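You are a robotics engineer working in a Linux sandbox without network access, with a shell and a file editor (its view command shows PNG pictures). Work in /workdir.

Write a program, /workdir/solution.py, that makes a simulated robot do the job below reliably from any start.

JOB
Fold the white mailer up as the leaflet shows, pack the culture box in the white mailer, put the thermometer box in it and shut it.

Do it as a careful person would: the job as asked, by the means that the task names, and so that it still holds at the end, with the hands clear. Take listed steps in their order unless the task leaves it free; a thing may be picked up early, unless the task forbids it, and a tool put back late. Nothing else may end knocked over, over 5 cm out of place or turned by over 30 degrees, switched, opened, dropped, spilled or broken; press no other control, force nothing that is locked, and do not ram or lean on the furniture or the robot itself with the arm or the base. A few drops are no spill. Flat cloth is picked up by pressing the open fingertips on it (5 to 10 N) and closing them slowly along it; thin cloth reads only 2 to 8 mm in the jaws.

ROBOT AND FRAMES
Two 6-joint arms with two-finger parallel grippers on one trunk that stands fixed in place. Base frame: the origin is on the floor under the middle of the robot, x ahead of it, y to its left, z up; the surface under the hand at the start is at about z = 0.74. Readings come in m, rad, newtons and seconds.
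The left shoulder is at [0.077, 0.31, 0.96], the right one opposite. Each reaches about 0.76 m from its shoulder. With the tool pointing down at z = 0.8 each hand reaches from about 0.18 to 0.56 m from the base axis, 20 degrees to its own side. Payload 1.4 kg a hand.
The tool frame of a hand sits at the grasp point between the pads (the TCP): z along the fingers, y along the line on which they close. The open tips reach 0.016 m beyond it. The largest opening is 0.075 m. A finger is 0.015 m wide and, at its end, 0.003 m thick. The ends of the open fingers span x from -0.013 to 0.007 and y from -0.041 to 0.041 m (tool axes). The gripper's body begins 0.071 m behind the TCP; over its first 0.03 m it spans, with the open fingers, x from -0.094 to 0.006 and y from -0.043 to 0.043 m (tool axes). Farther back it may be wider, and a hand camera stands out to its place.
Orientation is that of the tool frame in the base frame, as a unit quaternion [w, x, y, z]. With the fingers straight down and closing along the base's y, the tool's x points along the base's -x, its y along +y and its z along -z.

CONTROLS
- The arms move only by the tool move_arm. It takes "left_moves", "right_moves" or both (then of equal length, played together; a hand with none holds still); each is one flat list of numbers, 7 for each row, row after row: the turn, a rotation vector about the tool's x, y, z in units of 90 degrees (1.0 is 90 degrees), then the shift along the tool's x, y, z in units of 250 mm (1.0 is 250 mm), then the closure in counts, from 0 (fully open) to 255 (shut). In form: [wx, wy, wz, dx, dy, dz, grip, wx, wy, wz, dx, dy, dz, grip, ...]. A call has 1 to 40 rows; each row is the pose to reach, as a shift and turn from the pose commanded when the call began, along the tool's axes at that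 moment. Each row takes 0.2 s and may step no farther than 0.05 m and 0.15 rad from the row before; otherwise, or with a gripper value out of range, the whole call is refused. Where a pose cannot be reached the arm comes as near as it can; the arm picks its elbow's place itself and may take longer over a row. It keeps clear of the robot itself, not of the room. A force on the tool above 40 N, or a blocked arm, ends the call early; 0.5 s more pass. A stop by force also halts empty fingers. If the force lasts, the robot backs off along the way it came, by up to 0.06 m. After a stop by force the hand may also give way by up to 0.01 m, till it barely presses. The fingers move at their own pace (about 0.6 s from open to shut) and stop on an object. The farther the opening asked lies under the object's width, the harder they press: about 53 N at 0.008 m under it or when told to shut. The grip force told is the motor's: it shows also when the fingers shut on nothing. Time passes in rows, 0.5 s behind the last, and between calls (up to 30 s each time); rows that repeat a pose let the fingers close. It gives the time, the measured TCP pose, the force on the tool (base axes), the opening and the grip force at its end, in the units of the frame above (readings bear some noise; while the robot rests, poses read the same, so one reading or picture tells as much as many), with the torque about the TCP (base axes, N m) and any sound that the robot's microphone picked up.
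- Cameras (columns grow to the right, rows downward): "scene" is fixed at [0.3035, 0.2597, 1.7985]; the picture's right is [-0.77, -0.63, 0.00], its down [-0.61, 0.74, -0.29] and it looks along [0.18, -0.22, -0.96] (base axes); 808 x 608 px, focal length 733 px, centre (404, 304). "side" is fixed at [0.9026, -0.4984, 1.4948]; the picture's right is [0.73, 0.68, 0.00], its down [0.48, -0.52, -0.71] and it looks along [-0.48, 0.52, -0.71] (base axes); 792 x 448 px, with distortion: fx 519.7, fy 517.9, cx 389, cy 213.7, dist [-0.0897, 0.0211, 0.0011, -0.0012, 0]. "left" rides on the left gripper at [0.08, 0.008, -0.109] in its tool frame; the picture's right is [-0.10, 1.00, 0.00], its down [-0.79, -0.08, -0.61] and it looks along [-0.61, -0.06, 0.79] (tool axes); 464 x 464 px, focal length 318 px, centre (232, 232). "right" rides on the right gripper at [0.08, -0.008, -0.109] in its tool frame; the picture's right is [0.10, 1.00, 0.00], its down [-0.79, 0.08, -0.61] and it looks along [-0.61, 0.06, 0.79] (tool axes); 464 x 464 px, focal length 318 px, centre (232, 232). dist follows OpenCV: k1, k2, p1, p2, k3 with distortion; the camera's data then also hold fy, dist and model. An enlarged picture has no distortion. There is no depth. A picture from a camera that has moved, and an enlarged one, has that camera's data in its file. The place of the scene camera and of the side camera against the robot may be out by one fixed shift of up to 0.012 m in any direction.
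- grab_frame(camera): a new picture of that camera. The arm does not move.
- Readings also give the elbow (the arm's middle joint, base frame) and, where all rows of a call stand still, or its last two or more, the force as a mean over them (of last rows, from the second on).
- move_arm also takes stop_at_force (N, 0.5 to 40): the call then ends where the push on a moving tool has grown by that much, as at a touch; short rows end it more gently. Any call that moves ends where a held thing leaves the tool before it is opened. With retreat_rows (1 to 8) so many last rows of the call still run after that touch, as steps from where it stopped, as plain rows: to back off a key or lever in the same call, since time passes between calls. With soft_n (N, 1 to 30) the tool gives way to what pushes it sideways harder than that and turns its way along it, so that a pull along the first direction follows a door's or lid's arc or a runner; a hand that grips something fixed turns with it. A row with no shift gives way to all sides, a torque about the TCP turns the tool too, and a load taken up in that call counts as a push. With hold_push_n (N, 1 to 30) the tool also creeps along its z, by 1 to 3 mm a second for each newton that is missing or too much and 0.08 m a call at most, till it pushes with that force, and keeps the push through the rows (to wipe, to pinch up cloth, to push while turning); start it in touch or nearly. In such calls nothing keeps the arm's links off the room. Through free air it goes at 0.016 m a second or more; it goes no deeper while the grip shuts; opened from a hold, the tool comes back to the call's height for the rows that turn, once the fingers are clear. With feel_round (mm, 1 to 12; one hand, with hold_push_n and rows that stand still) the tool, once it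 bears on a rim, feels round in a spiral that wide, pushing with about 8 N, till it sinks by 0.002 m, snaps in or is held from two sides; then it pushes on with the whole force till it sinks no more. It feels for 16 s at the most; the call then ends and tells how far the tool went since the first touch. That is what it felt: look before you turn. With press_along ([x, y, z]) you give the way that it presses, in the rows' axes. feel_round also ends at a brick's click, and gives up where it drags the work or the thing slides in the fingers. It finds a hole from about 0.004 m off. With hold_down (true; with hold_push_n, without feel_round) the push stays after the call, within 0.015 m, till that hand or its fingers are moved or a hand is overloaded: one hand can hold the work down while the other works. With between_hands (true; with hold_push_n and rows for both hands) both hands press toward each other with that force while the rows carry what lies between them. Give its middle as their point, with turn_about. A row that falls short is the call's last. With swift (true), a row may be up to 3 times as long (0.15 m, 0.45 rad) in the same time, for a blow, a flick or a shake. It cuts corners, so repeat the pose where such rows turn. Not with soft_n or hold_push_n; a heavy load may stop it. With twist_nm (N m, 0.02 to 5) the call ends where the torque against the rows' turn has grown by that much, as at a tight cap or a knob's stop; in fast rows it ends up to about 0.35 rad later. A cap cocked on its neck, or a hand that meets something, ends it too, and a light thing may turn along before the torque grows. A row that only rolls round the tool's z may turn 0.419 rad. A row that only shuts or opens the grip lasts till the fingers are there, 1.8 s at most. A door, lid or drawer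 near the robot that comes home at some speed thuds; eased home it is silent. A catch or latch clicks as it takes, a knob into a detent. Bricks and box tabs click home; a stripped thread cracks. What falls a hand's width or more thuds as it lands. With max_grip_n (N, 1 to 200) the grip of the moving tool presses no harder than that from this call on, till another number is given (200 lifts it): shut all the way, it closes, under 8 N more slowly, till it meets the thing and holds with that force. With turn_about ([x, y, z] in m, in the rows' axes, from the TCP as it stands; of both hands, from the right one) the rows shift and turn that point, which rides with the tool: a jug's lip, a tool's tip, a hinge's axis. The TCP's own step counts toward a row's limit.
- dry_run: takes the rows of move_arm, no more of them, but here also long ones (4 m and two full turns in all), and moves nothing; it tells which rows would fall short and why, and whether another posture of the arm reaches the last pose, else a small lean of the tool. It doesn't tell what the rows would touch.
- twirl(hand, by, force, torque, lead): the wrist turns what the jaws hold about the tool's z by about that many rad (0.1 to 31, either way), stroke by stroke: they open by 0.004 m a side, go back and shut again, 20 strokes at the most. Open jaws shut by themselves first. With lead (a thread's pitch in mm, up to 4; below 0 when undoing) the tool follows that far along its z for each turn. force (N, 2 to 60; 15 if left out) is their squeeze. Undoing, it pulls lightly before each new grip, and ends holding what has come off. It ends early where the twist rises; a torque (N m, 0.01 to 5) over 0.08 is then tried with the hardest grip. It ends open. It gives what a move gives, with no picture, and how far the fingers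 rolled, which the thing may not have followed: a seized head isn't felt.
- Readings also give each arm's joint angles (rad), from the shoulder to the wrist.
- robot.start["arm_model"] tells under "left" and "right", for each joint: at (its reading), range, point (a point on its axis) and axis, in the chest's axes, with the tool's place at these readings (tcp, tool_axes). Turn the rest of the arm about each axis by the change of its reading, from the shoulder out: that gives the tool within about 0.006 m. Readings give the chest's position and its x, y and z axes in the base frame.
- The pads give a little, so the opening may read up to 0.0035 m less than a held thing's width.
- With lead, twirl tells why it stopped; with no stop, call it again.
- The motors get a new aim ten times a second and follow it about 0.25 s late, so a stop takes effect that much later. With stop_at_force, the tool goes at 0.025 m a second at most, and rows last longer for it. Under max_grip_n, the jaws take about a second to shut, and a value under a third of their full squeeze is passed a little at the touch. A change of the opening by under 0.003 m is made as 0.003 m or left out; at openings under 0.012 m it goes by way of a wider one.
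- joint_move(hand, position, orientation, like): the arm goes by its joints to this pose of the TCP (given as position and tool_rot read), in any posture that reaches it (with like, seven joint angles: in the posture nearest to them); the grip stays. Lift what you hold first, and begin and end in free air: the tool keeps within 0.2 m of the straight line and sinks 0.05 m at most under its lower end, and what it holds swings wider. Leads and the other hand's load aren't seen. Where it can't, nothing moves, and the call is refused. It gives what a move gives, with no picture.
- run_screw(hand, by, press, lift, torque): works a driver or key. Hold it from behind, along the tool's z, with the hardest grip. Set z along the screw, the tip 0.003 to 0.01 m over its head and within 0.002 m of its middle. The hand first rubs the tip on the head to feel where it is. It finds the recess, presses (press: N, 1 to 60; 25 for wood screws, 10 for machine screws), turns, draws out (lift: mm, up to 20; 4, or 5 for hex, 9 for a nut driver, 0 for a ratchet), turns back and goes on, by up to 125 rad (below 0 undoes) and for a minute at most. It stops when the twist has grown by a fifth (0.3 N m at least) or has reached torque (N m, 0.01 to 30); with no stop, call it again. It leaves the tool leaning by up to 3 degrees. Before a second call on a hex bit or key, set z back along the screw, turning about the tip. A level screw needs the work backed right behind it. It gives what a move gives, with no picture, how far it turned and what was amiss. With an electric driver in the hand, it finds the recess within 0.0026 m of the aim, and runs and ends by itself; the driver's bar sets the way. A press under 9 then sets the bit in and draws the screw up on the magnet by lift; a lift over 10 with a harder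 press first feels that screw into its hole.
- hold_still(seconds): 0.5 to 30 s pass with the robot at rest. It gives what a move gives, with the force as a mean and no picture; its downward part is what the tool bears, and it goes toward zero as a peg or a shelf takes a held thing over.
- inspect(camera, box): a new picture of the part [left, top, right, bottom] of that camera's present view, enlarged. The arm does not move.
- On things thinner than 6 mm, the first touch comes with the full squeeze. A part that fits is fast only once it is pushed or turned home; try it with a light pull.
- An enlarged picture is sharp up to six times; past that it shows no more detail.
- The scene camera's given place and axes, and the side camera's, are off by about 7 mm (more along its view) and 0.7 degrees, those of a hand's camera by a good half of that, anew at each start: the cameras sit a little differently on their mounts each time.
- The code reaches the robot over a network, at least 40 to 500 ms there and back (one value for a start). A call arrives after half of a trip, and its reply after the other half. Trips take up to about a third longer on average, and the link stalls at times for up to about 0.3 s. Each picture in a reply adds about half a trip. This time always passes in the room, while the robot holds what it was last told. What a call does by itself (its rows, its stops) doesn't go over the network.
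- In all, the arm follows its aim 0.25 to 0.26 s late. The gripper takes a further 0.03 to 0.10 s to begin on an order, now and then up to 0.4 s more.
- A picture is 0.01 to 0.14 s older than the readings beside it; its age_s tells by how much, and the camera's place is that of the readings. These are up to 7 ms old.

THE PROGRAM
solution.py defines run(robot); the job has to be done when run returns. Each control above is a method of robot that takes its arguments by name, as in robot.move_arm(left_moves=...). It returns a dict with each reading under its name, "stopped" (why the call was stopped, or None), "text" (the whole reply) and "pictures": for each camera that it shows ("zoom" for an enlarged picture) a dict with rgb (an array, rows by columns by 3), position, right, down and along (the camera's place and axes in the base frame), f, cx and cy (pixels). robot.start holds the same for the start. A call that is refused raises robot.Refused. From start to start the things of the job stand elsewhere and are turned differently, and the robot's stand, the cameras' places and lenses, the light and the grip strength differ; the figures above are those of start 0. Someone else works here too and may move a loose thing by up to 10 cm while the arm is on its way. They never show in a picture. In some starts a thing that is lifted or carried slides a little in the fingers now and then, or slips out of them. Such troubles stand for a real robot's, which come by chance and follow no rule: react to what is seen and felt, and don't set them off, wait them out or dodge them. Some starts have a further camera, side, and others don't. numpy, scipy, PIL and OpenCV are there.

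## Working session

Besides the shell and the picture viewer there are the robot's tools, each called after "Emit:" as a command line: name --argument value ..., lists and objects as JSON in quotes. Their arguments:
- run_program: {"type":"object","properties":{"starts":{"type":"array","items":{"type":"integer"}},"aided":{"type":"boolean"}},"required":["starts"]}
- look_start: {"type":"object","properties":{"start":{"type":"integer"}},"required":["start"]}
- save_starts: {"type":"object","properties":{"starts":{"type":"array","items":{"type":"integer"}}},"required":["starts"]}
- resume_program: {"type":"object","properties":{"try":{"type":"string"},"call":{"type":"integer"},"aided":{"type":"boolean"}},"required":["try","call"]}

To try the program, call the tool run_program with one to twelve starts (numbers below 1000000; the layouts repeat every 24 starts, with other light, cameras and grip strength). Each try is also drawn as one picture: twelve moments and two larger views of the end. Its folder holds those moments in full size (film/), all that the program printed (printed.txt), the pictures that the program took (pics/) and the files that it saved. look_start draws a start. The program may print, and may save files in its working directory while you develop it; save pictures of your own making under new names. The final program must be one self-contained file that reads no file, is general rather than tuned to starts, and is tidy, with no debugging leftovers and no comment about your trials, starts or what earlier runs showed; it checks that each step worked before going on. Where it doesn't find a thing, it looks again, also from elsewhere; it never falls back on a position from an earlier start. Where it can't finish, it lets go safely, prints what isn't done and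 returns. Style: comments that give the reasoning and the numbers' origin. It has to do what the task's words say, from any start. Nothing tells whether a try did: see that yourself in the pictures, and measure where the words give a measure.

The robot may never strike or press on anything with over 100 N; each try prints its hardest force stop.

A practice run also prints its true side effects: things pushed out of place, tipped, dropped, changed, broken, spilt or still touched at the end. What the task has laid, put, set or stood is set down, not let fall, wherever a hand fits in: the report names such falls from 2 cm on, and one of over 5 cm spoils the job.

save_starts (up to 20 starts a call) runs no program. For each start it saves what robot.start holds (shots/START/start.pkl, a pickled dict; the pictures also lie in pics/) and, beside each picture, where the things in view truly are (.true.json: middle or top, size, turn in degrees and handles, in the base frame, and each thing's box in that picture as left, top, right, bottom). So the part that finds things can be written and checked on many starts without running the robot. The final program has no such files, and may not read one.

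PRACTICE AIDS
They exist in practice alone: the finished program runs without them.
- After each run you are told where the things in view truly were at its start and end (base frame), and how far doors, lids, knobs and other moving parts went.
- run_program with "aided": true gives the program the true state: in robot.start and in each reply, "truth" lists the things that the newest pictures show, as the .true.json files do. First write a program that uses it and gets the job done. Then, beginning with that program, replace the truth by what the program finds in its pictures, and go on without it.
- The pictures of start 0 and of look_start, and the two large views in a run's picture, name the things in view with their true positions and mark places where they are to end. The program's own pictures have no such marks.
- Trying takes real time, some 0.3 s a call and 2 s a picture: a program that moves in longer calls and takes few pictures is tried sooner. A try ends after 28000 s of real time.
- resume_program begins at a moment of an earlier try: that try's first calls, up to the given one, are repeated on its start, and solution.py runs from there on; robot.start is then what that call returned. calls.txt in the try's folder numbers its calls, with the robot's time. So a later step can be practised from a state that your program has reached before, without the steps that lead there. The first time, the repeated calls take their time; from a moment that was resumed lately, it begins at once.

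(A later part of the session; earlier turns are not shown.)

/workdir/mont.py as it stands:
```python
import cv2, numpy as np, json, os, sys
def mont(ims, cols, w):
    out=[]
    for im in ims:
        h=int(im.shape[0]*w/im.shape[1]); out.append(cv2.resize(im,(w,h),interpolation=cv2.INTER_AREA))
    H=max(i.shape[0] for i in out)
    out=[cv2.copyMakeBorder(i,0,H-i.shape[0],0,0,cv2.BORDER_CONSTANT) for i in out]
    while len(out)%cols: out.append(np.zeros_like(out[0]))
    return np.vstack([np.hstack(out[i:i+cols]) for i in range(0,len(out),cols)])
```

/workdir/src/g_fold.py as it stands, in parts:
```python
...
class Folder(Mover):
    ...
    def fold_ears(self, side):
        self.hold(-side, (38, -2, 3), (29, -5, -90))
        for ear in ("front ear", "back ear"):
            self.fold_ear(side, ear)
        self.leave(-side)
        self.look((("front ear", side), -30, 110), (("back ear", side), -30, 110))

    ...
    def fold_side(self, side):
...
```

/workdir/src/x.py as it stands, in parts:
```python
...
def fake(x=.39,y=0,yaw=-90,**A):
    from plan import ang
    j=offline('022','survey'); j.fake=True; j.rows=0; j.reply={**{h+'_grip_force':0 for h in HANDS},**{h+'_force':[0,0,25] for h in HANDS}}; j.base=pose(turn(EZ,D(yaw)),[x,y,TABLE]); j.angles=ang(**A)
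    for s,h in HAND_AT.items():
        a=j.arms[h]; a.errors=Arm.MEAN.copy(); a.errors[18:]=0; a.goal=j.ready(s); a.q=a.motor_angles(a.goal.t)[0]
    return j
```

```bash
cd /workdir/src; cat x.py dev.py plan.py clear.py; cat ../sn.py
```

```text
"""experiment helpers (M frame in mm)"""
from g_fold import *
import dev, clear, sys, pickle
def short(k): return k if isinstance(k,str) else {'front ear':'fe','back ear':'be'}.get(k[0],k[0][0])+'RL'[k[1]<0]
D=np.radians
NAME={'front':'front wall','back':'back wall','lid':'lid','tuck':'tuck flap'}
for s_,w_ in ((1,'right'),(-1,'left')):
    NAME.update({('outer',s_):w_+' outer wall',('top',s_):w_+' wall top',('inner',s_):w_+' inner wall',('front ear',s_):w_+' front ear',('back ear',s_):w_+' back ear',('wing',s_):w_+' lid wing'})
class Dev:
    cams=('scene',); fake=False
    def where(j,h,y=None): a=j.arms[h]; return apply(inv(j.base)@a.true_pose(),[0,a.goal.y if y is None else y,TIP_Z])*1000
    def rep(j,h,label,y=None): j.fake or print(label,h[0],j.where(h,y),'miss',j.where(h,y)-apply(inv(j.base),j.arms[h].goal.tip())*1000,'F',j.base[:3,:3].T@np.array(j.reply[h+'_force']),'w',round(j.reply[h+'_gripper_width']*1000,1),j.reply[h+'_grip_force'])
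    def snap(j,label,cams=('side',),**k): dev.snap(j,label,cams=cams,**k)
    def refind(j):
        pic=j.scene_picture(apply(j.base,RIM),40); j.base,s=place_blank(pic,j.base,(40,30,20,12,6,3,3)); print('base',j.base[:2,3]*1000,np.degrees(np.arctan2(j.base[1,0],j.base[0,0])).round(1),round(s,2))
    watch=()
    def trace(j,h,axes):
        if j.fake or not j.watch: return
        a=j.arms[h]; print('   ',j.ang(*j.watch),'push',axes.T@a.goal.push,'miss',1000*axes.T@(apply(a.true_pose(),[0,a.goal.y,TIP_Z])-a.goal.tip()),'F',-axes.T@j.reply[h+'_force'])
    def true_angles(j):
        T=dev.truth(j); return {k:D(T[n]['now']) for k,n in NAME.items() if n in T and 'now' in T[n]}
    def pictures(j): j._pics=super().pictures(); return j._pics
    def look(j,*searches,label=None):
        label=label or sys._getframe(1).f_code.co_name+str(sys._getframe(1).f_lineno)
        if j.fake: return j.flush(label)
        b0,A0=j.base,dict(j.angles); pics=j.pictures(); T={}
        for r in j.robot.recent[-3:]: T.update({t['name'].replace('white mailer','').strip():t for t in r.get('truth') or []})
        TA={k:D(T[n]['now']) for k,n in NAME.items() if n in T and 'now' in T[n]}
        j.pictures=lambda:pics; shape=super().look(*searches); del j.pictures
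        j.robot.npic+=1; pickle.dump((label,[dev.pack(p) for p in pics],b0,A0,searches,TA),open(f'look_{j.robot.npic:03d}.pkl','wb'))
        ims=[cv2.resize(p.rgb[...,::-1],(int(464*p.rgb.shape[1]/p.rgb.shape[0]),464),interpolation=cv2.INTER_AREA) for p in pics]; im=np.hstack(ims); cv2.putText(im,label,(8,30),0,1,(0,255,255),2); cv2.imwrite(f'look_{j.robot.npic:03d}.jpg',im)
        d=inv(b0)@j.base
        print(label,f'| {shape.share():.2f} moved {d[0,3]*1000:.0f},{d[1,3]*1000:.0f},{np.degrees(d[1,0]):.1f}',' '.join(short(k)+f'={np.degrees(v):.0f}'+(f'({np.degrees(TA[k]):.0f}!)' if abs(TA.get(k,v)-v)>D(3) else '') for k,v in j.angles.items() if abs(v)>D(3) or abs(TA.get(k,0))>D(3)))
        if j.use_truth: j.angles.update(TA)
        return shape
    use_truth=True; near={}
    def flush(j,label=''):
        print('--',label,'; '.join(f'{k[0]}={v[0]*1000:.0f}({v[1]} {v[2]} {v[3]})' for k,v in j.near.items())); j.near.clear()
    def peek(j,label=''):
        if j.fake: return j.flush(label)
        j.snap(label,j.cams,r=.22)
        for h in HANDS:
            if np.linalg.norm(j.arms[h].goal.push)>0: j.rep(h,'    ')
    def ang(j,*names):
        if j.fake: return ''
        T=dev.truth(j); m=T.get('')
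        return ' '.join(f"{''.join(w[0] for w in n.split())}={T[n]['now'] if n in T else '?'}" for n in names)+(f" @{m['centre'][0]},{m['centre'][1]},{m['yaw']:.0f}" if m else '')
    def follow(j,rest=1,**paths):
        n=max(len(p) for p in paths.values()); worst=(9,); near={}; reach=(9,)
        for k in list(range(0,n,1 if j.fake else 3))+[n-1]:
            a={h:(paths[h][min(k,len(paths[h])-1)] if h in paths else j.arms[h].goal) for h in HANDS}
            worst=min(worst,clear.hands(j.arms['left'],a['left'].t,a['left'].gap,j.arms['right'],a['right'].t,a['right'].gap)+(k,))
            for h in paths:
                worst=min(worst,clear.trunk(j.arms[h],a[h].t,a[h].gap)+(k,)); reach=min(reach,(j.arms[h].motor_angles(a[h].t)[1],h,k))
            if j.fake:
                A=next((x.angles for x in a.values() if hasattr(x,'angles')),j.angles)
                for h in HANDS:
                    if h in paths or A is not j.angles:
                        for name,(d,part) in clear.mailer(a[h].t,a[h].gap,j.base,A,True).items():
                            key=h[0]+':'+clear.nm(name)
                            if d<near.get(key,(.005,))[0]: near[key]=(d,part,k,' '.join(f'{short(c)}{np.degrees(a):.0f}' for c,a in A.items() if abs(a-j.angles.get(c,0))>.01))
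        who=j.robot.n+1 if not j.fake else __import__('sys')._getframe(2).f_code.co_name+str(__import__('sys')._getframe(2).f_lineno)
        if worst[0]<0.005: print('!! clearance',round(worst[0]*1000),worst[1:],'of',n,'call',who)
        if reach[0]<(.15 if j.fake else 0.05): print('!! reach',round(reach[0],2),reach[1:],'of',n,'call',who)
        if not j.fake: return super().follow(rest,**paths)
        for k,v in near.items():
            key=(k,'tip' in v[1])
            if v[0]<j.near.get(key,(9,))[0]: j.near[key]=(v[0],v[1],who,v[3])
        j.rows+=n+rest+3
        for h,p in paths.items():
            arm=j.arms[h]; arm.goal=p[-1].towards(p[-1],0); arm.q=arm.motor_angles(arm.goal.t)[0]; arm.opening=max(arm.goal.gap,abs(arm.goal.y)/.522)
            j.reply[h+'_grip_force']=10 if .001<arm.goal.gap<.066 else 0
    def go(j,hand,*aims,step=0.012,rest=1):
        path=[]; last=j.arms[hand].goal
        for b in aims:
            seg=through(last,[b],step); last=b
            if hasattr(b,'angles'):
                for i,x in enumerate(seg):
                    A=path[-1].angles if i==0 and path and hasattr(path[-1],'angles') else (A if i else b.angles)
                    x.angles={k:A.get(k,0)+(v-A.get(k,0))*(i+1)/len(seg) for k,v in b.angles.items()}
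            path+=seg
        j.follow(rest,**{hand:path})
class X(Dev,Folder): pass
def load(robot,run,name,cls=X):
    j=dev.load(cls,robot,run,name); j.start_no=dev.start_no(); return j
def offline(run,name,cls=X):
    import pickle,glob
    n,d=pickle.load(open(glob.glob(f'/workdir/runs/{run}*/ck_{name}.pkl')[0],'rb')); j=cls.__new__(cls); j.__dict__.update(d); return j
def fake(x=.39,y=0,yaw=-90,**A):
    from plan import ang
    j=offline('022','survey'); j.fake=True; j.rows=0; j.reply={**{h+'_grip_force':0 for h in HANDS},**{h+'_force':[0,0,25] for h in HANDS}}; j.base=pose(turn(EZ,D(yaw)),[x,y,TABLE]); j.angles=ang(**A)
    for s,h in HAND_AT.items():
        a=j.arms[h]; a.errors=Arm.MEAN.copy(); a.errors[18:]=0; a.goal=j.ready(s); a.q=a.motor_angles(a.goal.t)[0]
    return j
"""Development harness: counts calls, checkpoints, truth logging, labelled snapshots."""
import pickle, os, glob, re, numpy as np, cv2
np.set_printoptions(precision=1,suppress=True,linewidth=200)
class Proxy:
    def __init__(s,robot,n=0): s._r=robot; s.n=n; s.start=robot.start; s.Refused=robot.Refused; s.last=robot.start; s.npic=0; s.recent=[]
    def __getattr__(s,k):
        f=getattr(s._r,k)
        def call(**a):
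            s.n+=1; r=f(**a); s.last=r; s.recent=s.recent[-3:]+[r]
            if r.get('stopped'): print('call',s.n,'STOPPED',r['stopped'])
            extra=[l for l in r['text'].split('\n') if not re.match(r'(t:|stops so far|stopped in|(left|right) joints allow|(left|right)_[a-z_ ]+:|chest|taken|[\d.]+ times)',l)]
            if extra: print('call',s.n,'TEXT',extra)
            return r
        return call
def save(job,name):
    r=job.robot; d={k:v for k,v in job.__dict__.items() if k not in('robot','reply')}
    pickle.dump((r.n,d),open(f'ck_{name}.pkl','wb')); print('checkpoint',name,'call',r.n,'t',job.reply['t'])
def load(cls,robot,run,name):
    n,d=pickle.load(open(glob.glob(f'/workdir/runs/{run}*/ck_{name}.pkl')[0],'rb'))
    job=cls.__new__(cls); job.__dict__.update(d); job.robot=Proxy(robot,n); job.reply=robot.start
    return job
def truth(job):
    return {t['name'].replace('white mailer','').strip():t for t in job.robot.last.get('truth',[]) or []}
def angles(job,label=''):
    T=truth(job); m=T.get('')
    print(label,'|',(m['centre'],m['yaw'],m['tilt']) if m else None,' '.join(f"{''.join(w[0] for w in n.split())+('k' if n=='tuck flap' else '')}={t['now']:.0f}" for n,t in sorted(T.items()) if 'now' in t and abs(t['now'])>0.6))
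def snap(job,label,centre=None,r=0.2,cams=('side',)):
    from c_see import Picture, apply, box_corners
    c=job.base[:3,3]+[0,0,0.04] if centre is None else np.array(centre)
    for cam in cams:
        if cam in('left','right'): im=job.robot.grab_frame(camera=cam)['pictures'][cam]['rgb']
        else:
            if cam=='side': d=pickle.load(open(f"/workdir/shots/{job.start_no}/start.pkl",'rb'))['pictures']['side']; p=Picture(d)
            else: p=job.scene
            u=p.project(c); k=r*p.f/np.linalg.norm(p.pose[:3,3]-c); h,w=p.hidden.shape
            b=[max(0,u[0]-k),max(0,u[1]-k*h/w),min(w,u[0]+k),min(h,u[1]+k*h/w)]
            im=job.robot.inspect(camera=cam,box=[int(v) for v in b])['pictures']['zoom']['rgb']
        im=im[...,::-1].copy(); cv2.putText(im,label,(8,30),0,1,(0,255,255),2)
        job.robot.npic+=1; cv2.imwrite(f'snap_{job.robot.npic:03d}.jpg',im)
    angles(job,label)
def start_no(): return int(re.search(r'start(\d+)',os.getcwd()).group(1))
def pack(p):
    import copy; q=copy.copy(p); q.rgb=cv2.imencode('.png',p.rgb)[1]; q.hidden=cv2.imencode('.png',p.hidden)[1]; q.blue=None; return q
def unpack(q):
    q.rgb=cv2.imdecode(q.rgb,-1); q.hidden=cv2.imdecode(q.hidden,-1); q.blue=cv2.GaussianBlur(q.rgb[...,2].astype(np.float32),(0,0),.7); return q
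"""dev: search hand orientations for the most room (mailer frame, mm)"""
from x import *
J=offline('022','survey')
for a in J.arms.values(): a.errors=Arm.MEAN.copy(); a.errors[18:]=0
def base(x,y=0,yaw=-90): return pose(turn(EZ,D(yaw)),[x,y,TABLE])
def orient(lean,bearing,roll,s=1):
    """hand leaning by lean towards bearing (0 own side, 90 front); camera from the front (0) round to the middle (90)"""
    b=D(bearing)
    return turn([np.sin(b),s*np.cos(b),0],D(lean))@turn(EZ,-s*D(roll))@frame(-EZ,-EY)
def tool(B,p,r,gap=0,finger=0): return B@pose(r,np.array(p,float)/1000-r@[0,finger*.522*gap,TIP_Z])
def ang(**k):
    m={'f':'front','b':'back','l':'lid','k':'tuck'}; n={'fe':'front ear','be':'back ear','o':'outer','t':'top','i':'inner','w':'wing'}; out={}
    for key,v in k.items():
        if key in m: out[m[key]]=D(v)
        else:
            for s in ([1] if key[-1]=='R' else [-1] if key[-1]=='L' else [1,-1]): out[n[key.rstrip('RL')],s]=D(v)
    return out
def room(t,gap,B,A,skip=(),free=0.0):
    """least distance to the panels, leaving out the last 'free' m of the fingers for the panels in skip"""
    pts,idx,_=clear.shape(round(gap*1000)); w=apply(t,pts); best=(9,'','')
    for n,P in panel_poses(B,A).items():
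        q=apply(inv(P),w); H=clear.HULL[n]; d2=(q[:,:2]@H[:,:2].T+H[:,2]).max(1); dz=np.abs(q[:,2]-0.0015)-0.0015
        d=np.where((d2>0)&(dz>0),np.hypot(d2,dz),np.maximum(d2,dz))
        if n in skip or abs(P[2,2])>.999 and P[2,3]<TABLE+.001: d=np.where(d>0,d*np.maximum(1,free/(.004+.25*(TIP_Z-pts[:,2]))),d) if n in skip else d+np.maximum(0,free-0.3*(TIP_Z-pts[:,2]))
        i=d.argmin(); best=min(best,(d[i],clear.nm(n),clear.PN[idx[i]]))
        if not(abs(P[2,2])>.999 and P[2,3]<TABLE+.001):
            d=clear.to_hand(apply(P,clear.RIMS[n]),t,gap)
            if n in skip: d=np.where(d>0,d*3+.005,d)
            i,k=np.unravel_index(d.argmin(),d.shape); best=min(best,(d[i,k],clear.nm(n),clear.PN[k]))
    return best
def score(s,p,o,states,gap=0,finger=0,others=(),skip=(),xs=(.335,.40),floor=-9,cap=.025):
    h='right' if s>0 else 'left'; arm=J.arms[h]; r=orient(*o,s); res=[]
    for x in xs:
        m=arm.motor_angles(tool(base(x),p,r,gap,finger))[1]; res.append(((m-.08)*.1,f'reach{x}'))
    if min(res)[0]<floor: return min(res)
    B=base(xs[0]); t=tool(B,p,r,gap,finger)
    pts=clear.shape(round(gap*1000))[0]; res.append(((apply(t,pts)[:,2]-TABLE+np.maximum(0,.03-.3*(TIP_Z-pts[:,2]))).min(),'table'))
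    if min(res)[0]<floor: return min(res)
    c=clear.trunk(arm,t,gap); res.append((c[0],f'trunk{c[1:]}'))
    for A in states:
        if min(res)[0]<floor: return min(res)
        c=room(t,gap,B,A,skip,.03); res.append((c[0],f'{c[1:]}'))
    for (p2,o2,g2,f2) in others:
        for x in xs:
            if min(res)[0]<floor: return min(res)
            B=base(x); c=clear.hands(arm,tool(B,p,r,gap,finger),gap,J.arms['left' if s>0 else 'right'],tool(B,p2,orient(*o2,-s),g2,f2),g2); res.append((c[0],f'hands{c[1:]}'))
    return min(res)
def search(s,p,states,leans=range(10,81,10),fwds=range(-60,121,15),rolls=range(-150,181,30),top=6,**k):
    out=[]
    for o in [(a,b,c) for a in leans for b in fwds for c in rolls]:
        floor=sorted(v[0] for v in out)[-top] if len(out)>=top else -.02
        v=score(s,p,o,states,floor=floor,**k)
        if v[0]>=floor: out.append((v[0],o,v[1]))
    for v in sorted(out,reverse=True)[:top]: print(f'  {v[0]*1000:.0f}',v[1],v[2])

def behind(name,A,p): return apply(panel_poses(np.eye(4),A)[name],np.array(p)/1000)*1000

def chain(s,keys,leans,fwds,rolls,w=.00006,cap=.015,**k):
    """best sequence of orientations: keys = [(tip, states, kwargs)]"""
    O=[(a,b,c) for a in leans for b in fwds for c in rolls]; R=np.array([orient(*o,s) for o in O])
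    dist=np.degrees(np.arccos(np.clip((np.einsum('aij,bij->ab',R,R)-1)/2,-1,1)))
    cost=np.zeros(len(O)); back=[]; S=[]
    for p,states,kw in keys:
        sc=[score(s,p,o,states,floor=-.004,**{**k,**kw}) for o in O]; S.append(sc)
        c=np.array([(cap-min(cap,v[0]))**2/cap*(1 if v[0]>0 else 5) for v in sc])
        m=cost[:,None]+w*dist**2/20; back.append(m.argmin(0)); cost=m.min(0)+c
    i=cost.argmin(); out=[]
    for n in range(len(keys)-1,-1,-1): out.append((keys[n][0],O[i],S[n][i])); i=back[n][i]
    for p,o,v in out[::-1]: print('  ',np.round(p),o,f'{v[0]*1000:.0f}',v[1])

def terms(s,p,o,states,gap=0,finger=0,others=(),skip=(),xs=(.34,.39),back=0,under=.004):
    """{what: (clearance, wanted)}"""
    h='right' if s>0 else 'left'; arm=J.arms[h]; r=orient(*o,s); res={}
    res['reach']=(.1*min(arm.motor_angles(tool(base(x),p,r,gap,finger)@pose(None,[0,0,-b]))[1] for x in xs for b in {0,back}),.022)
    B=base(xs[0]); t=tool(B,p,r,gap,finger); pts,idx,_=clear.shape(round(gap*1000)); w=apply(t,pts)
    res['table']=((w[:,2]-TABLE-.003+np.maximum(0,.02-.25*(TIP_Z-pts[:,2]))).min(),.012)
    res['trunk']=(clear.trunk(arm,t,gap)[0],.014)
    for A in states:
        for n,P in panel_poses(B,A).items():
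            if abs(P[2,2])>.999 and P[2,3]<TABLE+.001: continue
            q=apply(inv(P),w); H=clear.HULL[n]; d2=(q[:,:2]@H[:,:2].T+H[:,2]).max(1); dz=np.abs(q[:,2]-0.0015)-0.0015
            d=np.where((d2>0)&(dz>0),np.hypot(d2,dz),np.maximum(d2,dz))
            if d.min()>.03: continue
            e=clear.to_hand(apply(P,clear.RIMS[n]),t,gap)
            if n in skip: v=(min(e[:,[0,4]].min()+.002,e[:,[1,2,5,6]].min(),e[:,[3,7,8,9,10,11,12]].min()-.006),under)
            else: v=(min((d+np.maximum(0,.007-.15*(TIP_Z-pts[:,2]))).min(),(e+np.array([.005,.002,0,0]*2+[0]*5)).min()),.012)
            res[clear.nm(n)]=min(v,res.get(clear.nm(n),v))
    for (p2,o2,g2,f2) in others:
        for x in xs:
            B=base(x); c=clear.hands(arm,tool(B,p,r,gap,finger),gap,J.arms['left' if s>0 else 'right'],tool(B,p2,orient(*o2,-s),g2,f2),g2); res['hands']=min((c[0],.02),res.get('hands',(9,)))
    return res
def show(T): return ' '.join(f'{k}={v[0]*1000:.0f}' for k,v in sorted(T.items(),key=lambda kv:kv[1][0]-kv[1][1]) if v[0]<v[1])
def pen(T): return sum(max(0,w-v)**2/.012 for v,w in T.values())
def tune(s,keys,w=.00004,rounds=5,seed=0,**k):
    """keys = [(tip, posture, states, kwargs)]: local search of the postures"""
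    rng=np.random.default_rng(seed); O=[np.array(key[1],float) for key in keys]
    def sc(i,o): return terms(s,keys[i][0],o,keys[i][2],**{**k,**keys[i][3]})
    def d2(a,b): return np.degrees(apart(pose(orient(*a,s)),pose(orient(*b,s)))[1])**2*w/20
    def cost(i,o): return pen(sc(i,o))+sum(d2(o,O[m]) for m in (i-1,i+1) if 0<=m<len(O))
    for r in range(rounds):
        for i in range(len(O)):
            c=cost(i,O[i])
            for _ in range(25):
                o=np.round(O[i]+rng.normal(size=3)*[6,12,16]*.75**r*rng.choice([.5,1,2])); n=cost(i,o)
                if n<c: c,O[i]=n,o
    for i,o in enumerate(O): print('  ',np.round(keys[i][0]),tuple(int(x) for x in o),show(sc(i,o)))
def best(s,p,states,leans=range(0,81,10),fwds=range(-90,136,22),rolls=range(-150,91,30),top=6,**k):
    out=[]
    for o in [(a,b,c) for a in leans for b in (fwds if a else [0]) for c in rolls]:
        if J.arms['right' if s>0 else 'left'].motor_angles(tool(base(.365),p,orient(*o,s),k.get('gap',0),k.get('finger',0)))[1]<.1: continue
        T=terms(s,p,o,states,**k); out.append((pen(T),o,show(T)))
    for v in sorted(out)[:top]: print('  ',v[1],v[2])
"""dev: clearances between hands, arms, mailer panels, table (metres)"""
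from d_rig import *
from scipy.spatial import ConvexHull
import functools
def _edges(p,step):
    h=ConvexHull(p); pts=[p]
    es={tuple(sorted((a,b))) for s in h.simplices for a,b in ((s[0],s[1]),(s[1],s[2]),(s[0],s[2]))}
    for a,b in es:
        n=int(np.linalg.norm(p[a]-p[b])/step)
        if n: pts.append(p[a]+(p[b]-p[a])*(np.arange(1,n+1)/(n+1))[:,None])
    return np.concatenate(pts),np.unique(h.equations.round(6),axis=0)
@functools.lru_cache(None)
def shape(mm):
    parts=hand_parts(mm/1000*1.044); out=[_edges(p,0.003 if i in(0,4) else 0.006 if i<8 else 0.012) for i,p in enumerate(parts)]
    pts=np.concatenate([o[0] for o in out]); idx=np.concatenate([[i]*len(o[0]) for i,o in enumerate(out)])
    n=max(len(o[1]) for o in out); pl=np.array([np.concatenate([o[1]]+[o[1][:1]]*(n-len(o[1]))) for o in out])
    return pts,idx,pl
PN=['f+tip','f+1','f+2','f+3','f-tip','f-1','f-2','f-3','rail','cyl','j5','stalk','cam']
def to_hand(pts,t,opening):
    pl=shape(round(opening*1000))[2]; q=apply(inv(t),pts)
    d=(q@pl.reshape(-1,4)[:,:3].T+pl.reshape(-1,4)[:,3]).reshape(len(q),*pl.shape[:2]).max(2)
    return d  # points x parts
from scipy.optimize import nnls
LB={'fore':(2,(.10,.325),(-.04,.04),(1.25,1.318)),'j4':(3,(.29,.365),(-.04,.04),(1.245,1.318)),'j5':(3,(.35,.413),(-.035,.035),(1.175,1.252)),'grip':(4,(.295,.355),(-.03,.03),(1.13,1.245))}
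def pieces(arm,t,opening):
    h=arm.hand; q=arm.motor_angles(t)[0]+arm.errors[:6]; points,axes=LINES[h]; T=arm.foot(arm.errors); F=[]
    for i in range(5): T=T@about(points[i],axes[i],q[i]-Q_REF[i]); F.append(T@pose(None,[0,.3*SIDE[h],0]))
    d={n:apply(F[v[0]],box_corners(*v[1:])) for n,v in LB.items()}
    d.update({n:apply(t,p) for n,p in zip(PN,hand_parts(opening*1.044)) if n!='j5'}); return d
def cdist(P,Q):
    M=(P[:,None]-Q[None]).reshape(-1,3); w,_=nnls(np.vstack([M.T,np.full(len(M),10.)]),[0,0,0,10.]); return np.linalg.norm(M.T@w)
def between(pa,pb,cap=0.06):
    na,nb=list(pa),list(pb); A,B=np.array([pa[n] for n in na]),np.array([pb[n] for n in nb])
    ca,cb=A.mean(1),B.mean(1); u=cb[None]-ca[:,None]; u/=np.linalg.norm(u,axis=2,keepdims=True)
    low=np.einsum('jpk,ijk->ijp',B,u).min(2)-np.einsum('ipk,ijk->ijp',A,u).max(2)
    best=(cap,'','')
    for k in np.argsort(low,None):
        i,j=divmod(k,len(nb))
        if low[i,j]-0.008>=best[0] or best[0]<=1e-5: break
        d=cdist(A[i],B[j])-(0.008 if na[i] in LB or nb[j] in LB else 0)
        best=min(best,(d,na[i],nb[j]))
    return best
def hands(a,ta,oa,b,tb,ob): return between(pieces(a,ta,oa),pieces(b,tb,ob))
def trunk(arm,t,opening):
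    """clearance to the shoulder plate (x<0.135, z .82...90) and to the own upper arm"""
    P=pieces(arm,t,opening); P.pop('fore'); h=arm.hand
    q=arm.motor_angles(t)[0]; points,axes=LINES[h]; T=about(points[0],axes[0],q[0])@about(points[1],axes[1],q[1])@pose(None,[0,.3*SIDE[h],0])
    return between(P,{'plate':box_corners((-.2,.135),(-.45,.45),(.81,.905)),'upper':apply(T,box_corners((.045,.115),(-.04,.04),(.92,1.2)))})
def _hull(o):
    return ConvexHull(o).equations
HULL={n:_hull(p[3]) for n,p in PANELS.items()}
RIMS={n:np.c_[along_outline(p[3],0.003)[0],np.full(len(along_outline(p[3],0.003)[0]),0.0015)] if n[0]!='top' else np.array([[np.sign(n[1])*.1696,y,.0015] for y in np.linspace(-.058,.058,30)]) for n,p in PANELS.items()}
def mailer(t,opening,base,angles,notips=False):
    """{panel:(distance,part)}"""
    pts,idx,_=shape(round(opening*1000)); w=apply(t,pts); out={}
    for n,P in panel_poses(base,angles).items():
        q=apply(inv(P),w); d2=(q[:,:2]@HULL[n][:,:2].T+HULL[n][:,2]).max(1); dz=np.abs(q[:,2]-0.0015)-0.0015
        d=np.where((d2>0)&(dz>0),np.hypot(d2,dz),np.maximum(d2,dz))
        flat=P[2,2]>.999 and P[2,3]<TABLE+.001
        if notips and flat: continue
        i=d.argmin(); out[n]=(d[i],PN[idx[i]])
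        if notips and d[i]<.01:
            d=to_hand(apply(P,RIMS[n]),t,opening); i,k=np.unravel_index(d.argmin(),d.shape); out[n]=min(out[n],(d[i,k],PN[k]))
    if notips:
        d=w[:,2]-TABLE+np.where(pts[:,2]>-.005,.01,0); i=d.argmin(); out['table']=(d[i],PN[idx[i]])
    return out
def nm(n): return n if isinstance(n,str) else n[0]+'+-'[n[1]<0]
def near(t,opening,base,angles,lim=0.006):
    return ' '.join(f"{nm(n)}:{d*1000:.0f}({p})" for n,(d,p) in mailer(t,opening,base,angles).items() if d<lim)
import sys,glob,cv2,os
from mont import mont
run=sorted(glob.glob('/workdir/runs/*'))[-1] if len(sys.argv)<2 or sys.argv[1]=='-' else glob.glob(f'/workdir/runs/{sys.argv[1]}*')[0]
fs=sorted(glob.glob(run+'/'+os.environ.get('K','snap')+'_*.jpg'))
if len(sys.argv)>2 and sys.argv[2]!=':': fs=eval('fs['+sys.argv[2]+']') if ':' in sys.argv[2] else [fs[int(i)] for i in sys.argv[2].split(',')]
cols=int(sys.argv[3]) if len(sys.argv)>3 else (4 if len(fs)>9 else 3 if len(fs)>4 else 2)
if os.path.exists('/workdir/v/a.png'): os.remove('/workdir/v/a.png')
print(run,len(fs))
if fs: cv2.imwrite('/workdir/v/a.png',mont([cv2.imread(f) for f in fs],cols,1600//cols))
```

Emit:
resume_program --try "runs/022_start12" --call 45 --aided true

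```text
start 12: the program ran to its end; ended at 274 s after 97 calls; force stops 0; side effects: none; picture: runs/037_start12/film.png
truly, at the start (base frame, m): white mailer middle [0.395, 0.006, 0.741], turned -90.0 degrees; culture box middle [0.415, 0.313, 0.749], turned 2.0 degrees; white mailer inside top [0.399, 0.006, 0.743], turned -90.0 degrees; thermometer box middle [0.505, -0.293, 0.749], turned -89.0 degrees; white mailer right front ear middle [0.304, -0.122, 0.741], turned to -0.0 degrees (shut 90.0, open 0.0); white mailer left inner wall middle [0.395, 0.21, 0.741], turned to 0.0 degrees (shut 90.0, open 0.0); white mailer left wall top middle [0.395, 0.175, 0.741], turned to 0.0 degrees (shut 90.0, open 0.0); white mailer left outer wall middle [0.395, 0.141, 0.741], turned to 0.0 degrees (shut 90.0, open 0.0); white mailer right outer wall middle [0.396, -0.129, 0.741], turned to 0.0 degrees (shut 90.0, open 0.0); white mailer left front ear middle [0.303, 0.133, 0.741], turned to -0.0 degrees (shut 90.0, open 0.0); white mailer right wall top middle [0.396, -0.164, 0.741], turned to 0.0 degrees (shut 90.0, open 0.0); white mailer front wall middle [0.303, 0.005, 0.741], turned to 0.0 degrees (shut 90.0, open 0.0); white mailer right inner wall middle [0.396, -0.199, 0.741], turned to 0.0 degrees (shut 90.0, open 0.0); white mailer left back ear middle [0.487, 0.133, 0.741], turned to 0.0 degrees (shut 90.0, open 0.0); white mailer right back ear middle [0.487, -0.121, 0.741], turned to 0.0 degrees (shut 90.0, open 0.0); white mailer back wall middle [0.488, 0.006, 0.741], turned to -0.0 degrees (shut 90.0, open 0.0)
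truly, at the end (base frame, m): white mailer middle [0.399, 0.005, 0.741], turned -89.0 degrees; culture box middle [0.415, 0.313, 0.749], turned 2.0 degrees; white mailer inside top [0.403, 0.005, 0.743], turned -89.0 degrees; thermometer box middle [0.505, -0.293, 0.749], turned -89.0 degrees; white mailer right lid wing middle [0.468, -0.108, 0.865], turned to 18.1 degrees (shut 90.0, open 0.0); white mailer left lid wing middle [0.47, 0.122, 0.865], turned to 0.0 degrees (shut 90.0, open 0.0); white mailer left inner wall middle [0.394, 0.209, 0.742], turned to 0.3 degrees (shut 90.0, open 0.0); white mailer right inner wall middle [0.403, -0.199, 0.742], turned to -0.0 degrees (shut 90.0, open 0.0); white mailer right front ear middle [0.322, -0.118, 0.771], turned to -40.4 degrees (shut 90.0, open 0.0); white mailer left front ear middle [0.316, 0.124, 0.771], turned to -40.4 degrees (shut 90.0, open 0.0); white mailer right wall top middle [0.403, -0.165, 0.742], turned to 0.0 degrees (shut 90.0, open 0.0); white mailer left wall top middle [0.395, 0.175, 0.742], turned to -0.3 degrees (shut 90.0, open 0.0); white mailer right outer wall middle [0.402, -0.13, 0.742], turned to 0.0 degrees (shut 90.0, open 0.0); white mailer left outer wall middle [0.395, 0.14, 0.742], turned to 0.0 degrees (shut 90.0, open 0.0); white mailer left back ear middle [0.467, 0.133, 0.771], turned to -14.4 degrees (shut 90.0, open 0.0); white mailer right back ear middle [0.473, -0.12, 0.771], turned to -14.0 degrees (shut 90.0, open 0.0)
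truly, parts that move: white mailer right front ear turns from 90 (shut) to 0 (open) degrees: -0 at the start, -78.9 to -0 on the way, -40.4 at the end; white mailer left inner wall turns from 90 (shut) to 0 (open) degrees: 0 at the start, 0 to 0.3 on the way, 0.3 at the end; white mailer left wall top turns from 90 (shut) to 0 (open) degrees: 0 at the start, -0.3 to 0 on the way, -0.3 at the end; white mailer left outer wall turns from 90 (shut) to 0 (open) degrees: 0 at the start, -0.1 to 1.8 on the way, 0 at the end; white mailer right outer wall turns from 90 (shut) to 0 (open) degrees: 0 at the start, 0 to 0.1 on the way, 0 at the end; white mailer left front ear turns from 90 (shut) to 0 (open) degrees: -0 at the start, -78.9 to -0 on the way, -40.4 at the end; white mailer right wall top turns from 90 (shut) to 0 (open) degrees: 0 at the start, 0 to 0 on the way, 0 at the end; white mailer front wall turns from 90 (shut) to 0 (open) degrees: 0 at the start, 0 to 161.5 on the way, 88.7 at the end
be=0.1 fw=89.0 @0.398,0.004,-89 push [-1.1  0.1  0.9] miss [ 3.2 -4.  -6. ] F [-2.  -3.3  2.9]
    bw=10.2 l=3.9 rbe=0.1 fw=89.0 @0.398,0.004,-89 push [-1.6  0.6  1.3] miss [  7.9  -6.1 -12.8] F [-3.4 -1.3  5.2]
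    bw=32.3 l=6.7 rbe=0.1 fw=89.0 @0.399,0.005,-89 push [-2.5  1.1  2.5] miss [ 4.6  0.2 -7. ] F [-3.1  1.2  3.4]
    bw=53.4 l=6.7 rbe=0.1 fw=89.0 @0.399,0.005,-89 push [-2.4  0.8  3.3] miss [2.1 6.4 1.5] F [-1.7  1.7 -1.8]
    bw=70.3 l=6.7 rbe=0.1 fw=89.0 @0.399,0.005,-89 push [-2.5  0.2  3.6] miss [-0.8  9.2  1.9] F [-1.5  0.3 -3.5]
    bw=83.3 l=1.4 rbe=0.1 fw=89.0 @0.399,0.005,-89 push [-2.7 -0.6  3.1] miss [-2.2 -0.6  0.4] F [-2.7 -0.3  8.1]
    bw=83.3 l=1.4 rbe=0.1 fw=89.0 @0.399,0.005,-89 push [-2.1 -0.4  3.4] miss [-2.2 -0.5  0.4] F [-1.5 -0.   6.6]
    bw=42.4 l=1.1 rbe=0.1 fw=? @0.399,0.005,-89 push [0.  0.  0.5] miss [-0.3 -0.6 -1.5] F [0.2 0.6 1.2]
    bw=54.9 l=1.1 rbe=0.1 fw=? @0.399,0.005,-89 push [ 0.1 -0.   1.8] miss [ 2.3  0.1 -0.1] F [ 0.3  0.9 -1.5]
    bw=68.7 l=1.7 rbe=0.1 fw=? @0.399,0.005,-89 push [-0.4  0.1  2.1] miss [ 1.5  7.  -1.8] F [-1.6 -1.4 -0.8]
    bw=82.7 l=2.4 rbe=0.1 fw=? @0.399,0.005,-89 push [-0.4 -0.5  2.9] miss [ 2.5 -6.3 -0.1] F [-2.   0.3  6.5]
    bw=96.7 l=2.4 rbe=0.1 fw=? @0.399,0.005,-89 push [-0.8  0.   3.3] miss [-0.1 -6.2  1.1] F [-0.5  2.2  2.9]
    bw=114.9 l=2.4 rbe=0.1 fw=? @0.399,0.005,-89 push [-0.3  0.9  3.9] miss [ 0.2 -2.1  8.7] F [0.  4.3 5.9]
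    bw=131.0 l=2.5 rbe=0.1 fw=? @0.399,0.005,-89 push [-0.2  1.   3.6] miss [ 0.6  7.1 11.7] F [0.2 1.4 4.4]
    bw=135.3 l=2.0 rbe=-1.0 fw=? @0.399,0.005,-89 push [-0.4 -0.3  3. ] miss [-0.7  7.9 -0.1] F [0.1 0.4 4.2]
    bw=139.6 l=2.0 rbe=-5.3 fw=? @0.399,0.005,-89 push [-0.7 -1.5  7.6] miss [-2.4 10.2 -4.8] F [-1.2 -1.5 10.1]
    bw=144.1 l=2.0 rbe=-13.9 fw=? @0.399,0.005,-89 push [-1.  -2.8 15.9] miss [ -1.9   9.1 -10.3] F [-1.9 -3.3 19.1]
    bw=147.4 l=2.0 rbe=-22.3 fw=89.0 @0.398,0.005,-89 push [-1.1 -2.6 20.9] miss [ -1.4   8.5 -11.9] F [-2.4 -3.  24.8]
    bw=149.8 l=2.0 rbe=-29.9 fw=89.0 @0.398,0.005,-89 push [-1.1 -2.2 21.7] miss [-1.  10.  -8.6] F [-0.6 -3.8 24.2]
back over | ([0.398, 0.005, 0.741], -89.0, 0) bw=150 fw=89 lbe=-31 l=2 rbe=-31 rfe=-40 rlw=19
     l [-201.5  -20.1   -3. ] miss [ -5.5 -10.1  -6. ] F [-1.7 -1.  28.3] w 0.0 35.1
     r [69.   5.8 32.3] miss [-1.  -6.9 11.3] F [ 0.6  3.9 24.2] w 0.0 34.5
raise_back65 | 0.97 moved 0,2,0.7 front=88 back=84 feR=-40 beR=-14 wR=18 feL=-40 beL=-15
checkpoint back call 142 t 273.7
```

```bash
cd /workdir; cat runs/037_start12/printed.txt | head -30; python sn.py 037 : 2
```

```text
run5 | 0.99 moved 0,0,0.0 
pinched r [ 77.3 -56.8  -0.8] miss [ 7.3 -5.8 -3.8] F [ 1.  -5.2 26.4] w 70.2 8.1
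rolled fw=47.8 rfe=0.0 @0.396,0.006,-90 r [ 73.2 -54.   -0.8] miss [ 3.2 -3.  -3.8] F [ 0.4 -2.  21.7] w 58.5 7.1
raise_front15 | 0.99 moved -0,1,0.1 front=19
    fw=21.7 rfe=0.0 @0.396,0.006,-90 push [-0.   2.   0.5] miss [-2.2 -0.4 -0.3] F [-0.7  4.   0.3]
    fw=27.6 rfe=0.0 @0.396,0.006,-90 push [0.3 1.9 2.4] miss [-1.7 -5.  -3.2] F [0.1 2.5 4.1]
    fw=41.6 rfe=0.0 @0.396,0.006,-90 push [0.4 2.1 3.3] miss [-2.2 -3.6 -3.5] F [0.7 2.7 5.3]
    fw=56.3 rfe=0.0 @0.397,0.006,-90 push [0.6 2.3 4.2] miss [-1.4 -0.9 -2.7] F [0.5 2.3 5.7]
    fw=78.0 rfe=0.0 @0.397,0.005,-90 push [0.8 1.6 5.1] miss [-0.4  1.3  5.3] F [0.2 1.1 6.2]
    fw=86.6 rfe=0.0 @0.397,0.005,-90 push [0.9 0.8 4.9] miss [-0.6  1.4  2.7] F [ 0.5 -0.5  7. ]
    fw=97.6 rfe=0.0 @0.397,0.005,-89 push [ 1.2 -0.2  4.8] miss [0.1 1.7 1.6] F [ 1.4 -1.8  5.3]
    fw=110.8 rfe=0.0 @0.397,0.005,-89 push [ 1.4 -1.   4.3] miss [ 0.4  1.7 -0.3] F [ 1.1 -2.7  6.9]
    fw=127.4 rfe=0.0 @0.397,0.005,-89 push [ 1.5 -1.3  4.1] miss [0.9 1.6 0.1] F [ 0.6 -2.2  4.4]
    fw=140.3 rfe=-10.1 @0.397,0.005,-89 push [ 1.5 -1.5  7.9] miss [ 1.2  1.  -2.6] F [ 0.1 -3.1 12.1]
    fw=149.0 rfe=-32.5 @0.397,0.005,-89 push [ 1.2 -1.4 16.2] miss [ 2.4  2.1 -4. ] F [-0.4 -2.9 22.5]
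    fw=161.3 rfe=-77.9 @0.397,0.005,-89 push [ 0.6 -1.3 21.5] miss [2.4 3.  0.9] F [-0.8 -2.  25.3]
    fw=161.5 rfe=-78.9 @0.397,0.005,-89 push [ 0.5 -1.5 21.3] miss [2.8 2.2 1.1] F [-1.1 -5.9 27.8]
front over | ([0.397, 0.005, 0.741], -89.0, 0) fw=162 lfe=-79 rfe=-79
     l [-42.4  28.3  -7.5] miss [ -7.4  -1.7 -10.5] F [-1.9 -0.9 30.3] w 0.0 39.7
     r [ 57.8 -14.1  18.4] miss [ 2.8 -1.7 -1.7] F [  1.1 -14.2  24.6] w 74.9 2.2
raise_front34 | 0.97 moved 1,1,0.3 front=89 feR=-40 feL=-41
checkpoint front call 88 t 172.9
raise_back37 | 0.97 moved -0,0,0.0 front=89 feR=-40 feL=-41
pinched r [ 86.4 190.   -6.8] miss [ 7.4 -7.  -9.8] F [ 0.2 -4.3 26.7] w 67.1 5.8
rolled bw=-0.0 l=0.0 rbe=0.1 fw=? @0.397,0.005,-89 r [ 84.6 195.   -3.4] miss [ 5.6 -2.  -6.4] F [ 1.  -2.4 24.2] w 52.3 1.5
raise_back41 | 0.98 moved -0,-0,0.0 front=89 feR=-41 wR=18 feL=-41
    bw=0.0 l=-0.0 rbe=0.1 fw=89.0 @0.398,0.004,-89 push [0. 0. 0.] miss [ 9.1  2.5 -2. ] F [-3.3 -5.4  0.1]
    bw=0.1 l=0.0 rbe=0.1 fw=89.0 @0.398,0.004,-89 push [-1.1  0.1  0.9] miss [ 3.2 -4.  -6. ] F [-2.  -3.3  2.9]
    bw=10.2 l=3.9 rbe=0.1 fw=89.0 @0.398,0.004,-89 push [-1.6  0.6  1.3] miss [  7.9  -6.1 -12.8] F [-3.4 -1.3  5.2]
    bw=32.3 l=6.7 rbe=0.1 fw=89.0 @0.399,0.005,-89 push [-2.5  1.1  2.5] miss [ 4.6  0.2 -7. ] F [-3.1  1.2  3.4]
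/workdir/runs/037_start12 2
```

View /workdir/v/a.png

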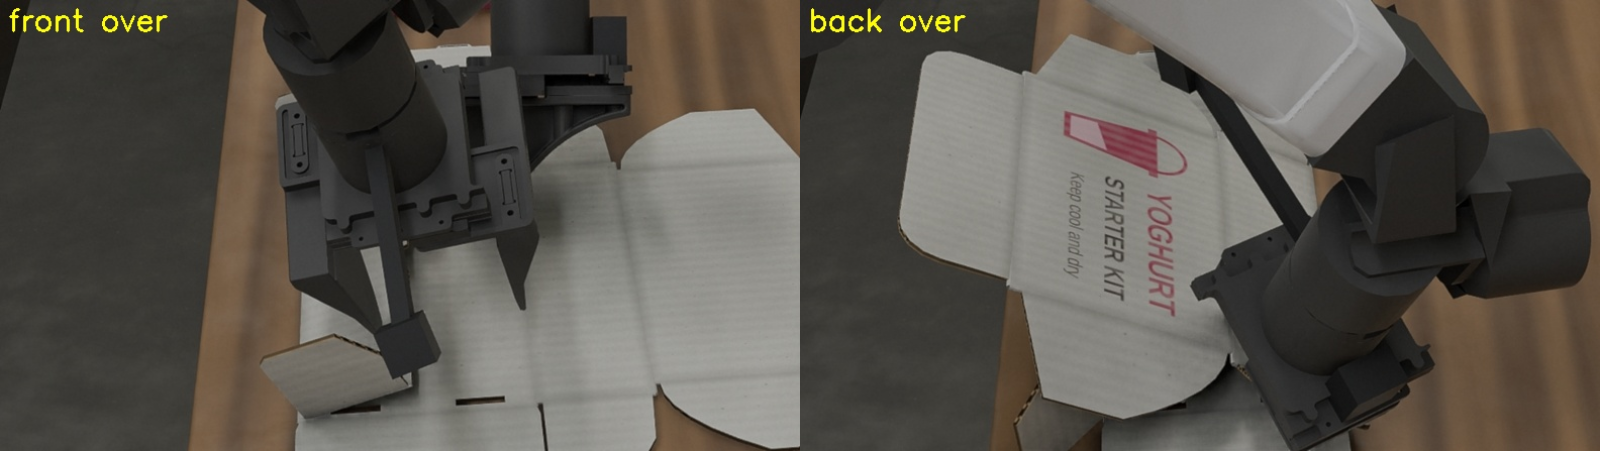

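```bash
cd /workdir; cat /tmp/p2.py; cat > /tmp/p6.py <<'E'
import sys; sys.path.insert(0,'/workdir/src')
from x import *
for x in (.345,.39):
    print('x',x)
    j=fake(x,f=89,b=86,fe=-40,be=-14,wR=18)
    j.fold_ears(1); j.fold_ears(-1); j.fold_side(1)
    print(j.rows*.2)
E
time python /tmp/p6.py
```

```text
import sys; sys.path.insert(0,'/workdir/src')
from x import *
for x in (.34,.39):
    print('=====',x); j=fake(x); j.raise_front(); j.raise_back()
x 0.345
-- ear over r:front ear+=-3(f-1 sweep76 feR-26); r:front ear+=-3(f+tip sweep76 feR-47)
-- ear over r:front ear+=-1(f+tip fold_ear80 feR123); r:back ear+=-3(f-tip fold_ear76 beR-28); r:wing+=2(f+2 sweep76 beR110); r:front ear+=-4(f+1 sweep76 beR117)
-- fold_ears89 r:back ear+=1(f+tip fold_ear80 beR60); r:front ear+=-4(f+1 fold_ear80 beR117); r:wing+=2(f+2 fold_ear80 beR107)
-- ear over r:wing+=-0(rail hold100 ); l:front ear-=-3(f+1 sweep76 feL-26); l:front ear-=-3(f-tip sweep76 feL-47)
-- ear over l:front ear-=-1(f-tip fold_ear80 feL123); l:back ear-=-3(f+tip fold_ear76 beL-28); l:front ear-=-4(f-1 sweep76 beL117)
-- fold_ears89 l:back ear-=1(f-tip fold_ear80 beL60); l:front ear-=-4(f-1 fold_ear80 beL117); r:wing+=-0(rail leave112 )
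-- fold_side111 r:wing+=3(f+2 crack149 ); r:front=4(rail crack154 ); r:front ear+=-0(f+3 crack154 ); r:back ear+=4(f+2 crack154 )
-- outer up r:inner+=-3(f+tip sweep76 oR18)
-- level r:inner+=-1(f+tip sweep76 iR35 tR35); r:outer+=-0(f-tip sweep76 iR45 tR45); r:top+=1(f-tip sweep76 iR38 tR38); r:front ear+=-1(f-tip sweep76 iR45 tR45)
-- down 56 r:outer+=-1(f-tip fold_side131 iR52 tR52); r:top+=4(f-tip fold_side131 iR45 tR45); r:inner+=-1(f+tip fold_side131 iR45 tR45); r:front ear+=-1(f-tip fold_side131 iR45 tR45)
-- down 67 r:outer+=-1(f-tip fold_side131 iR56 tR56); r:top+=4(f-tip fold_side131 iR63 tR63); r:inner+=-1(f+tip fold_side131 iR56 tR56); r:front ear+=-1(f-tip fold_side131 iR67 tR67)
-- down 80 r:outer+=-1(f-tip fold_side131 iR70 tR70); r:top+=2(f-1 fold_side131 iR80 tR80); r:inner+=-1(f+tip fold_side131 iR67 tR67); r:front ear+=-1(f-tip fold_side131 iR67 tR67)
-- down 90 r:outer+=-1(f-tip fold_side131 iR80 tR80); r:top+=1(f+1 fold_side131 iR90 tR90); r:inner+=-1(f+1 fold_side131 iR90 tR90); r:front ear+=-1(f-tip fold_side131 iR90 tR90)
-- pinched r:outer+=-3(f-1 fold_side136 ); r:top+=-1(f+1 fold_side136 ); r:inner+=-4(f+1 fold_side136 ); r:front ear+=-4(f-1 fold_side136 )
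!! clearance 5 ('cam', 'plate', 4) of 5 call leave111
-- fold_side142 r:outer+=1(f-tip fold_side139 ); r:top+=2(f+1 fold_side139 ); r:inner+=1(f+1 fold_side139 ); r:front ear+=-1(f-tip fold_side139 )
223.4
x 0.39
-- ear over r:front ear+=-3(f-1 sweep76 feR-26); r:front ear+=-3(f+tip sweep76 feR-47)
-- ear over r:front ear+=-1(f+tip fold_ear80 feR123); r:back ear+=-3(f-tip fold_ear76 beR-28); r:wing+=2(f+2 sweep76 beR110); r:front ear+=-4(f+1 sweep76 beR117)
-- fold_ears89 r:back ear+=1(f+tip fold_ear80 beR60); r:front ear+=-4(f+1 fold_ear80 beR117); r:wing+=2(f+2 fold_ear80 beR107)
-- ear over r:wing+=-0(rail hold100 ); l:front ear-=-3(f+1 sweep76 feL-26); l:front ear-=-3(f-tip sweep76 feL-47)
-- ear over l:front ear-=-1(f-tip fold_ear80 feL123); l:back ear-=-3(f+tip fold_ear76 beL-28); l:front ear-=-4(f-1 sweep76 beL117)
-- fold_ears89 l:back ear-=1(f-tip fold_ear80 beL60); l:front ear-=-4(f-1 fold_ear80 beL117); r:wing+=-0(rail leave112 )
-- fold_side111 r:wing+=3(f+2 crack149 ); r:front=4(rail crack154 ); r:front ear+=-0(f+3 crack154 ); r:back ear+=4(f+2 crack154 )
-- outer up r:inner+=-3(f+tip sweep76 oR18)
-- level r:inner+=-1(f+tip sweep76 iR35 tR35); r:outer+=-0(f-tip sweep76 iR45 tR45); r:top+=1(f-tip sweep76 iR38 tR38); r:front ear+=-1(f-tip sweep76 iR45 tR45)
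-- down 56 r:outer+=-1(f-tip fold_side131 iR52 tR52); r:top+=4(f-tip fold_side131 iR45 tR45); r:inner+=-1(f+tip fold_side131 iR45 tR45); r:front ear+=-1(f-tip fold_side131 iR45 tR45)
-- down 67 r:outer+=-1(f-tip fold_side131 iR56 tR56); r:top+=4(f-tip fold_side131 iR63 tR63); r:inner+=-1(f+tip fold_side131 iR56 tR56); r:front ear+=-1(f-tip fold_side131 iR67 tR67)
-- down 80 r:outer+=-1(f-tip fold_side131 iR70 tR70); r:top+=2(f-1 fold_side131 iR80 tR80); r:inner+=-1(f+tip fold_side131 iR67 tR67); r:front ear+=-1(f-tip fold_side131 iR67 tR67)
-- down 90 r:outer+=-1(f-tip fold_side131 iR80 tR80); r:top+=1(f+1 fold_side131 iR90 tR90); r:inner+=-1(f+1 fold_side131 iR90 tR90); r:front ear+=-1(f-tip fold_side131 iR90 tR90)
-- pinched r:outer+=-3(f-1 fold_side136 ); r:top+=-1(f+1 fold_side136 ); r:inner+=-4(f+1 fold_side136 ); r:front ear+=-4(f-1 fold_side136 )
-- fold_side142 r:outer+=1(f-tip fold_side139 ); r:top+=2(f+1 fold_side139 ); r:inner+=1(f+1 fold_side139 ); r:front ear+=-1(f-tip fold_side139 )
224.8
real	0m12.114s
user	0m11.920s
sys	0m0.165s
```

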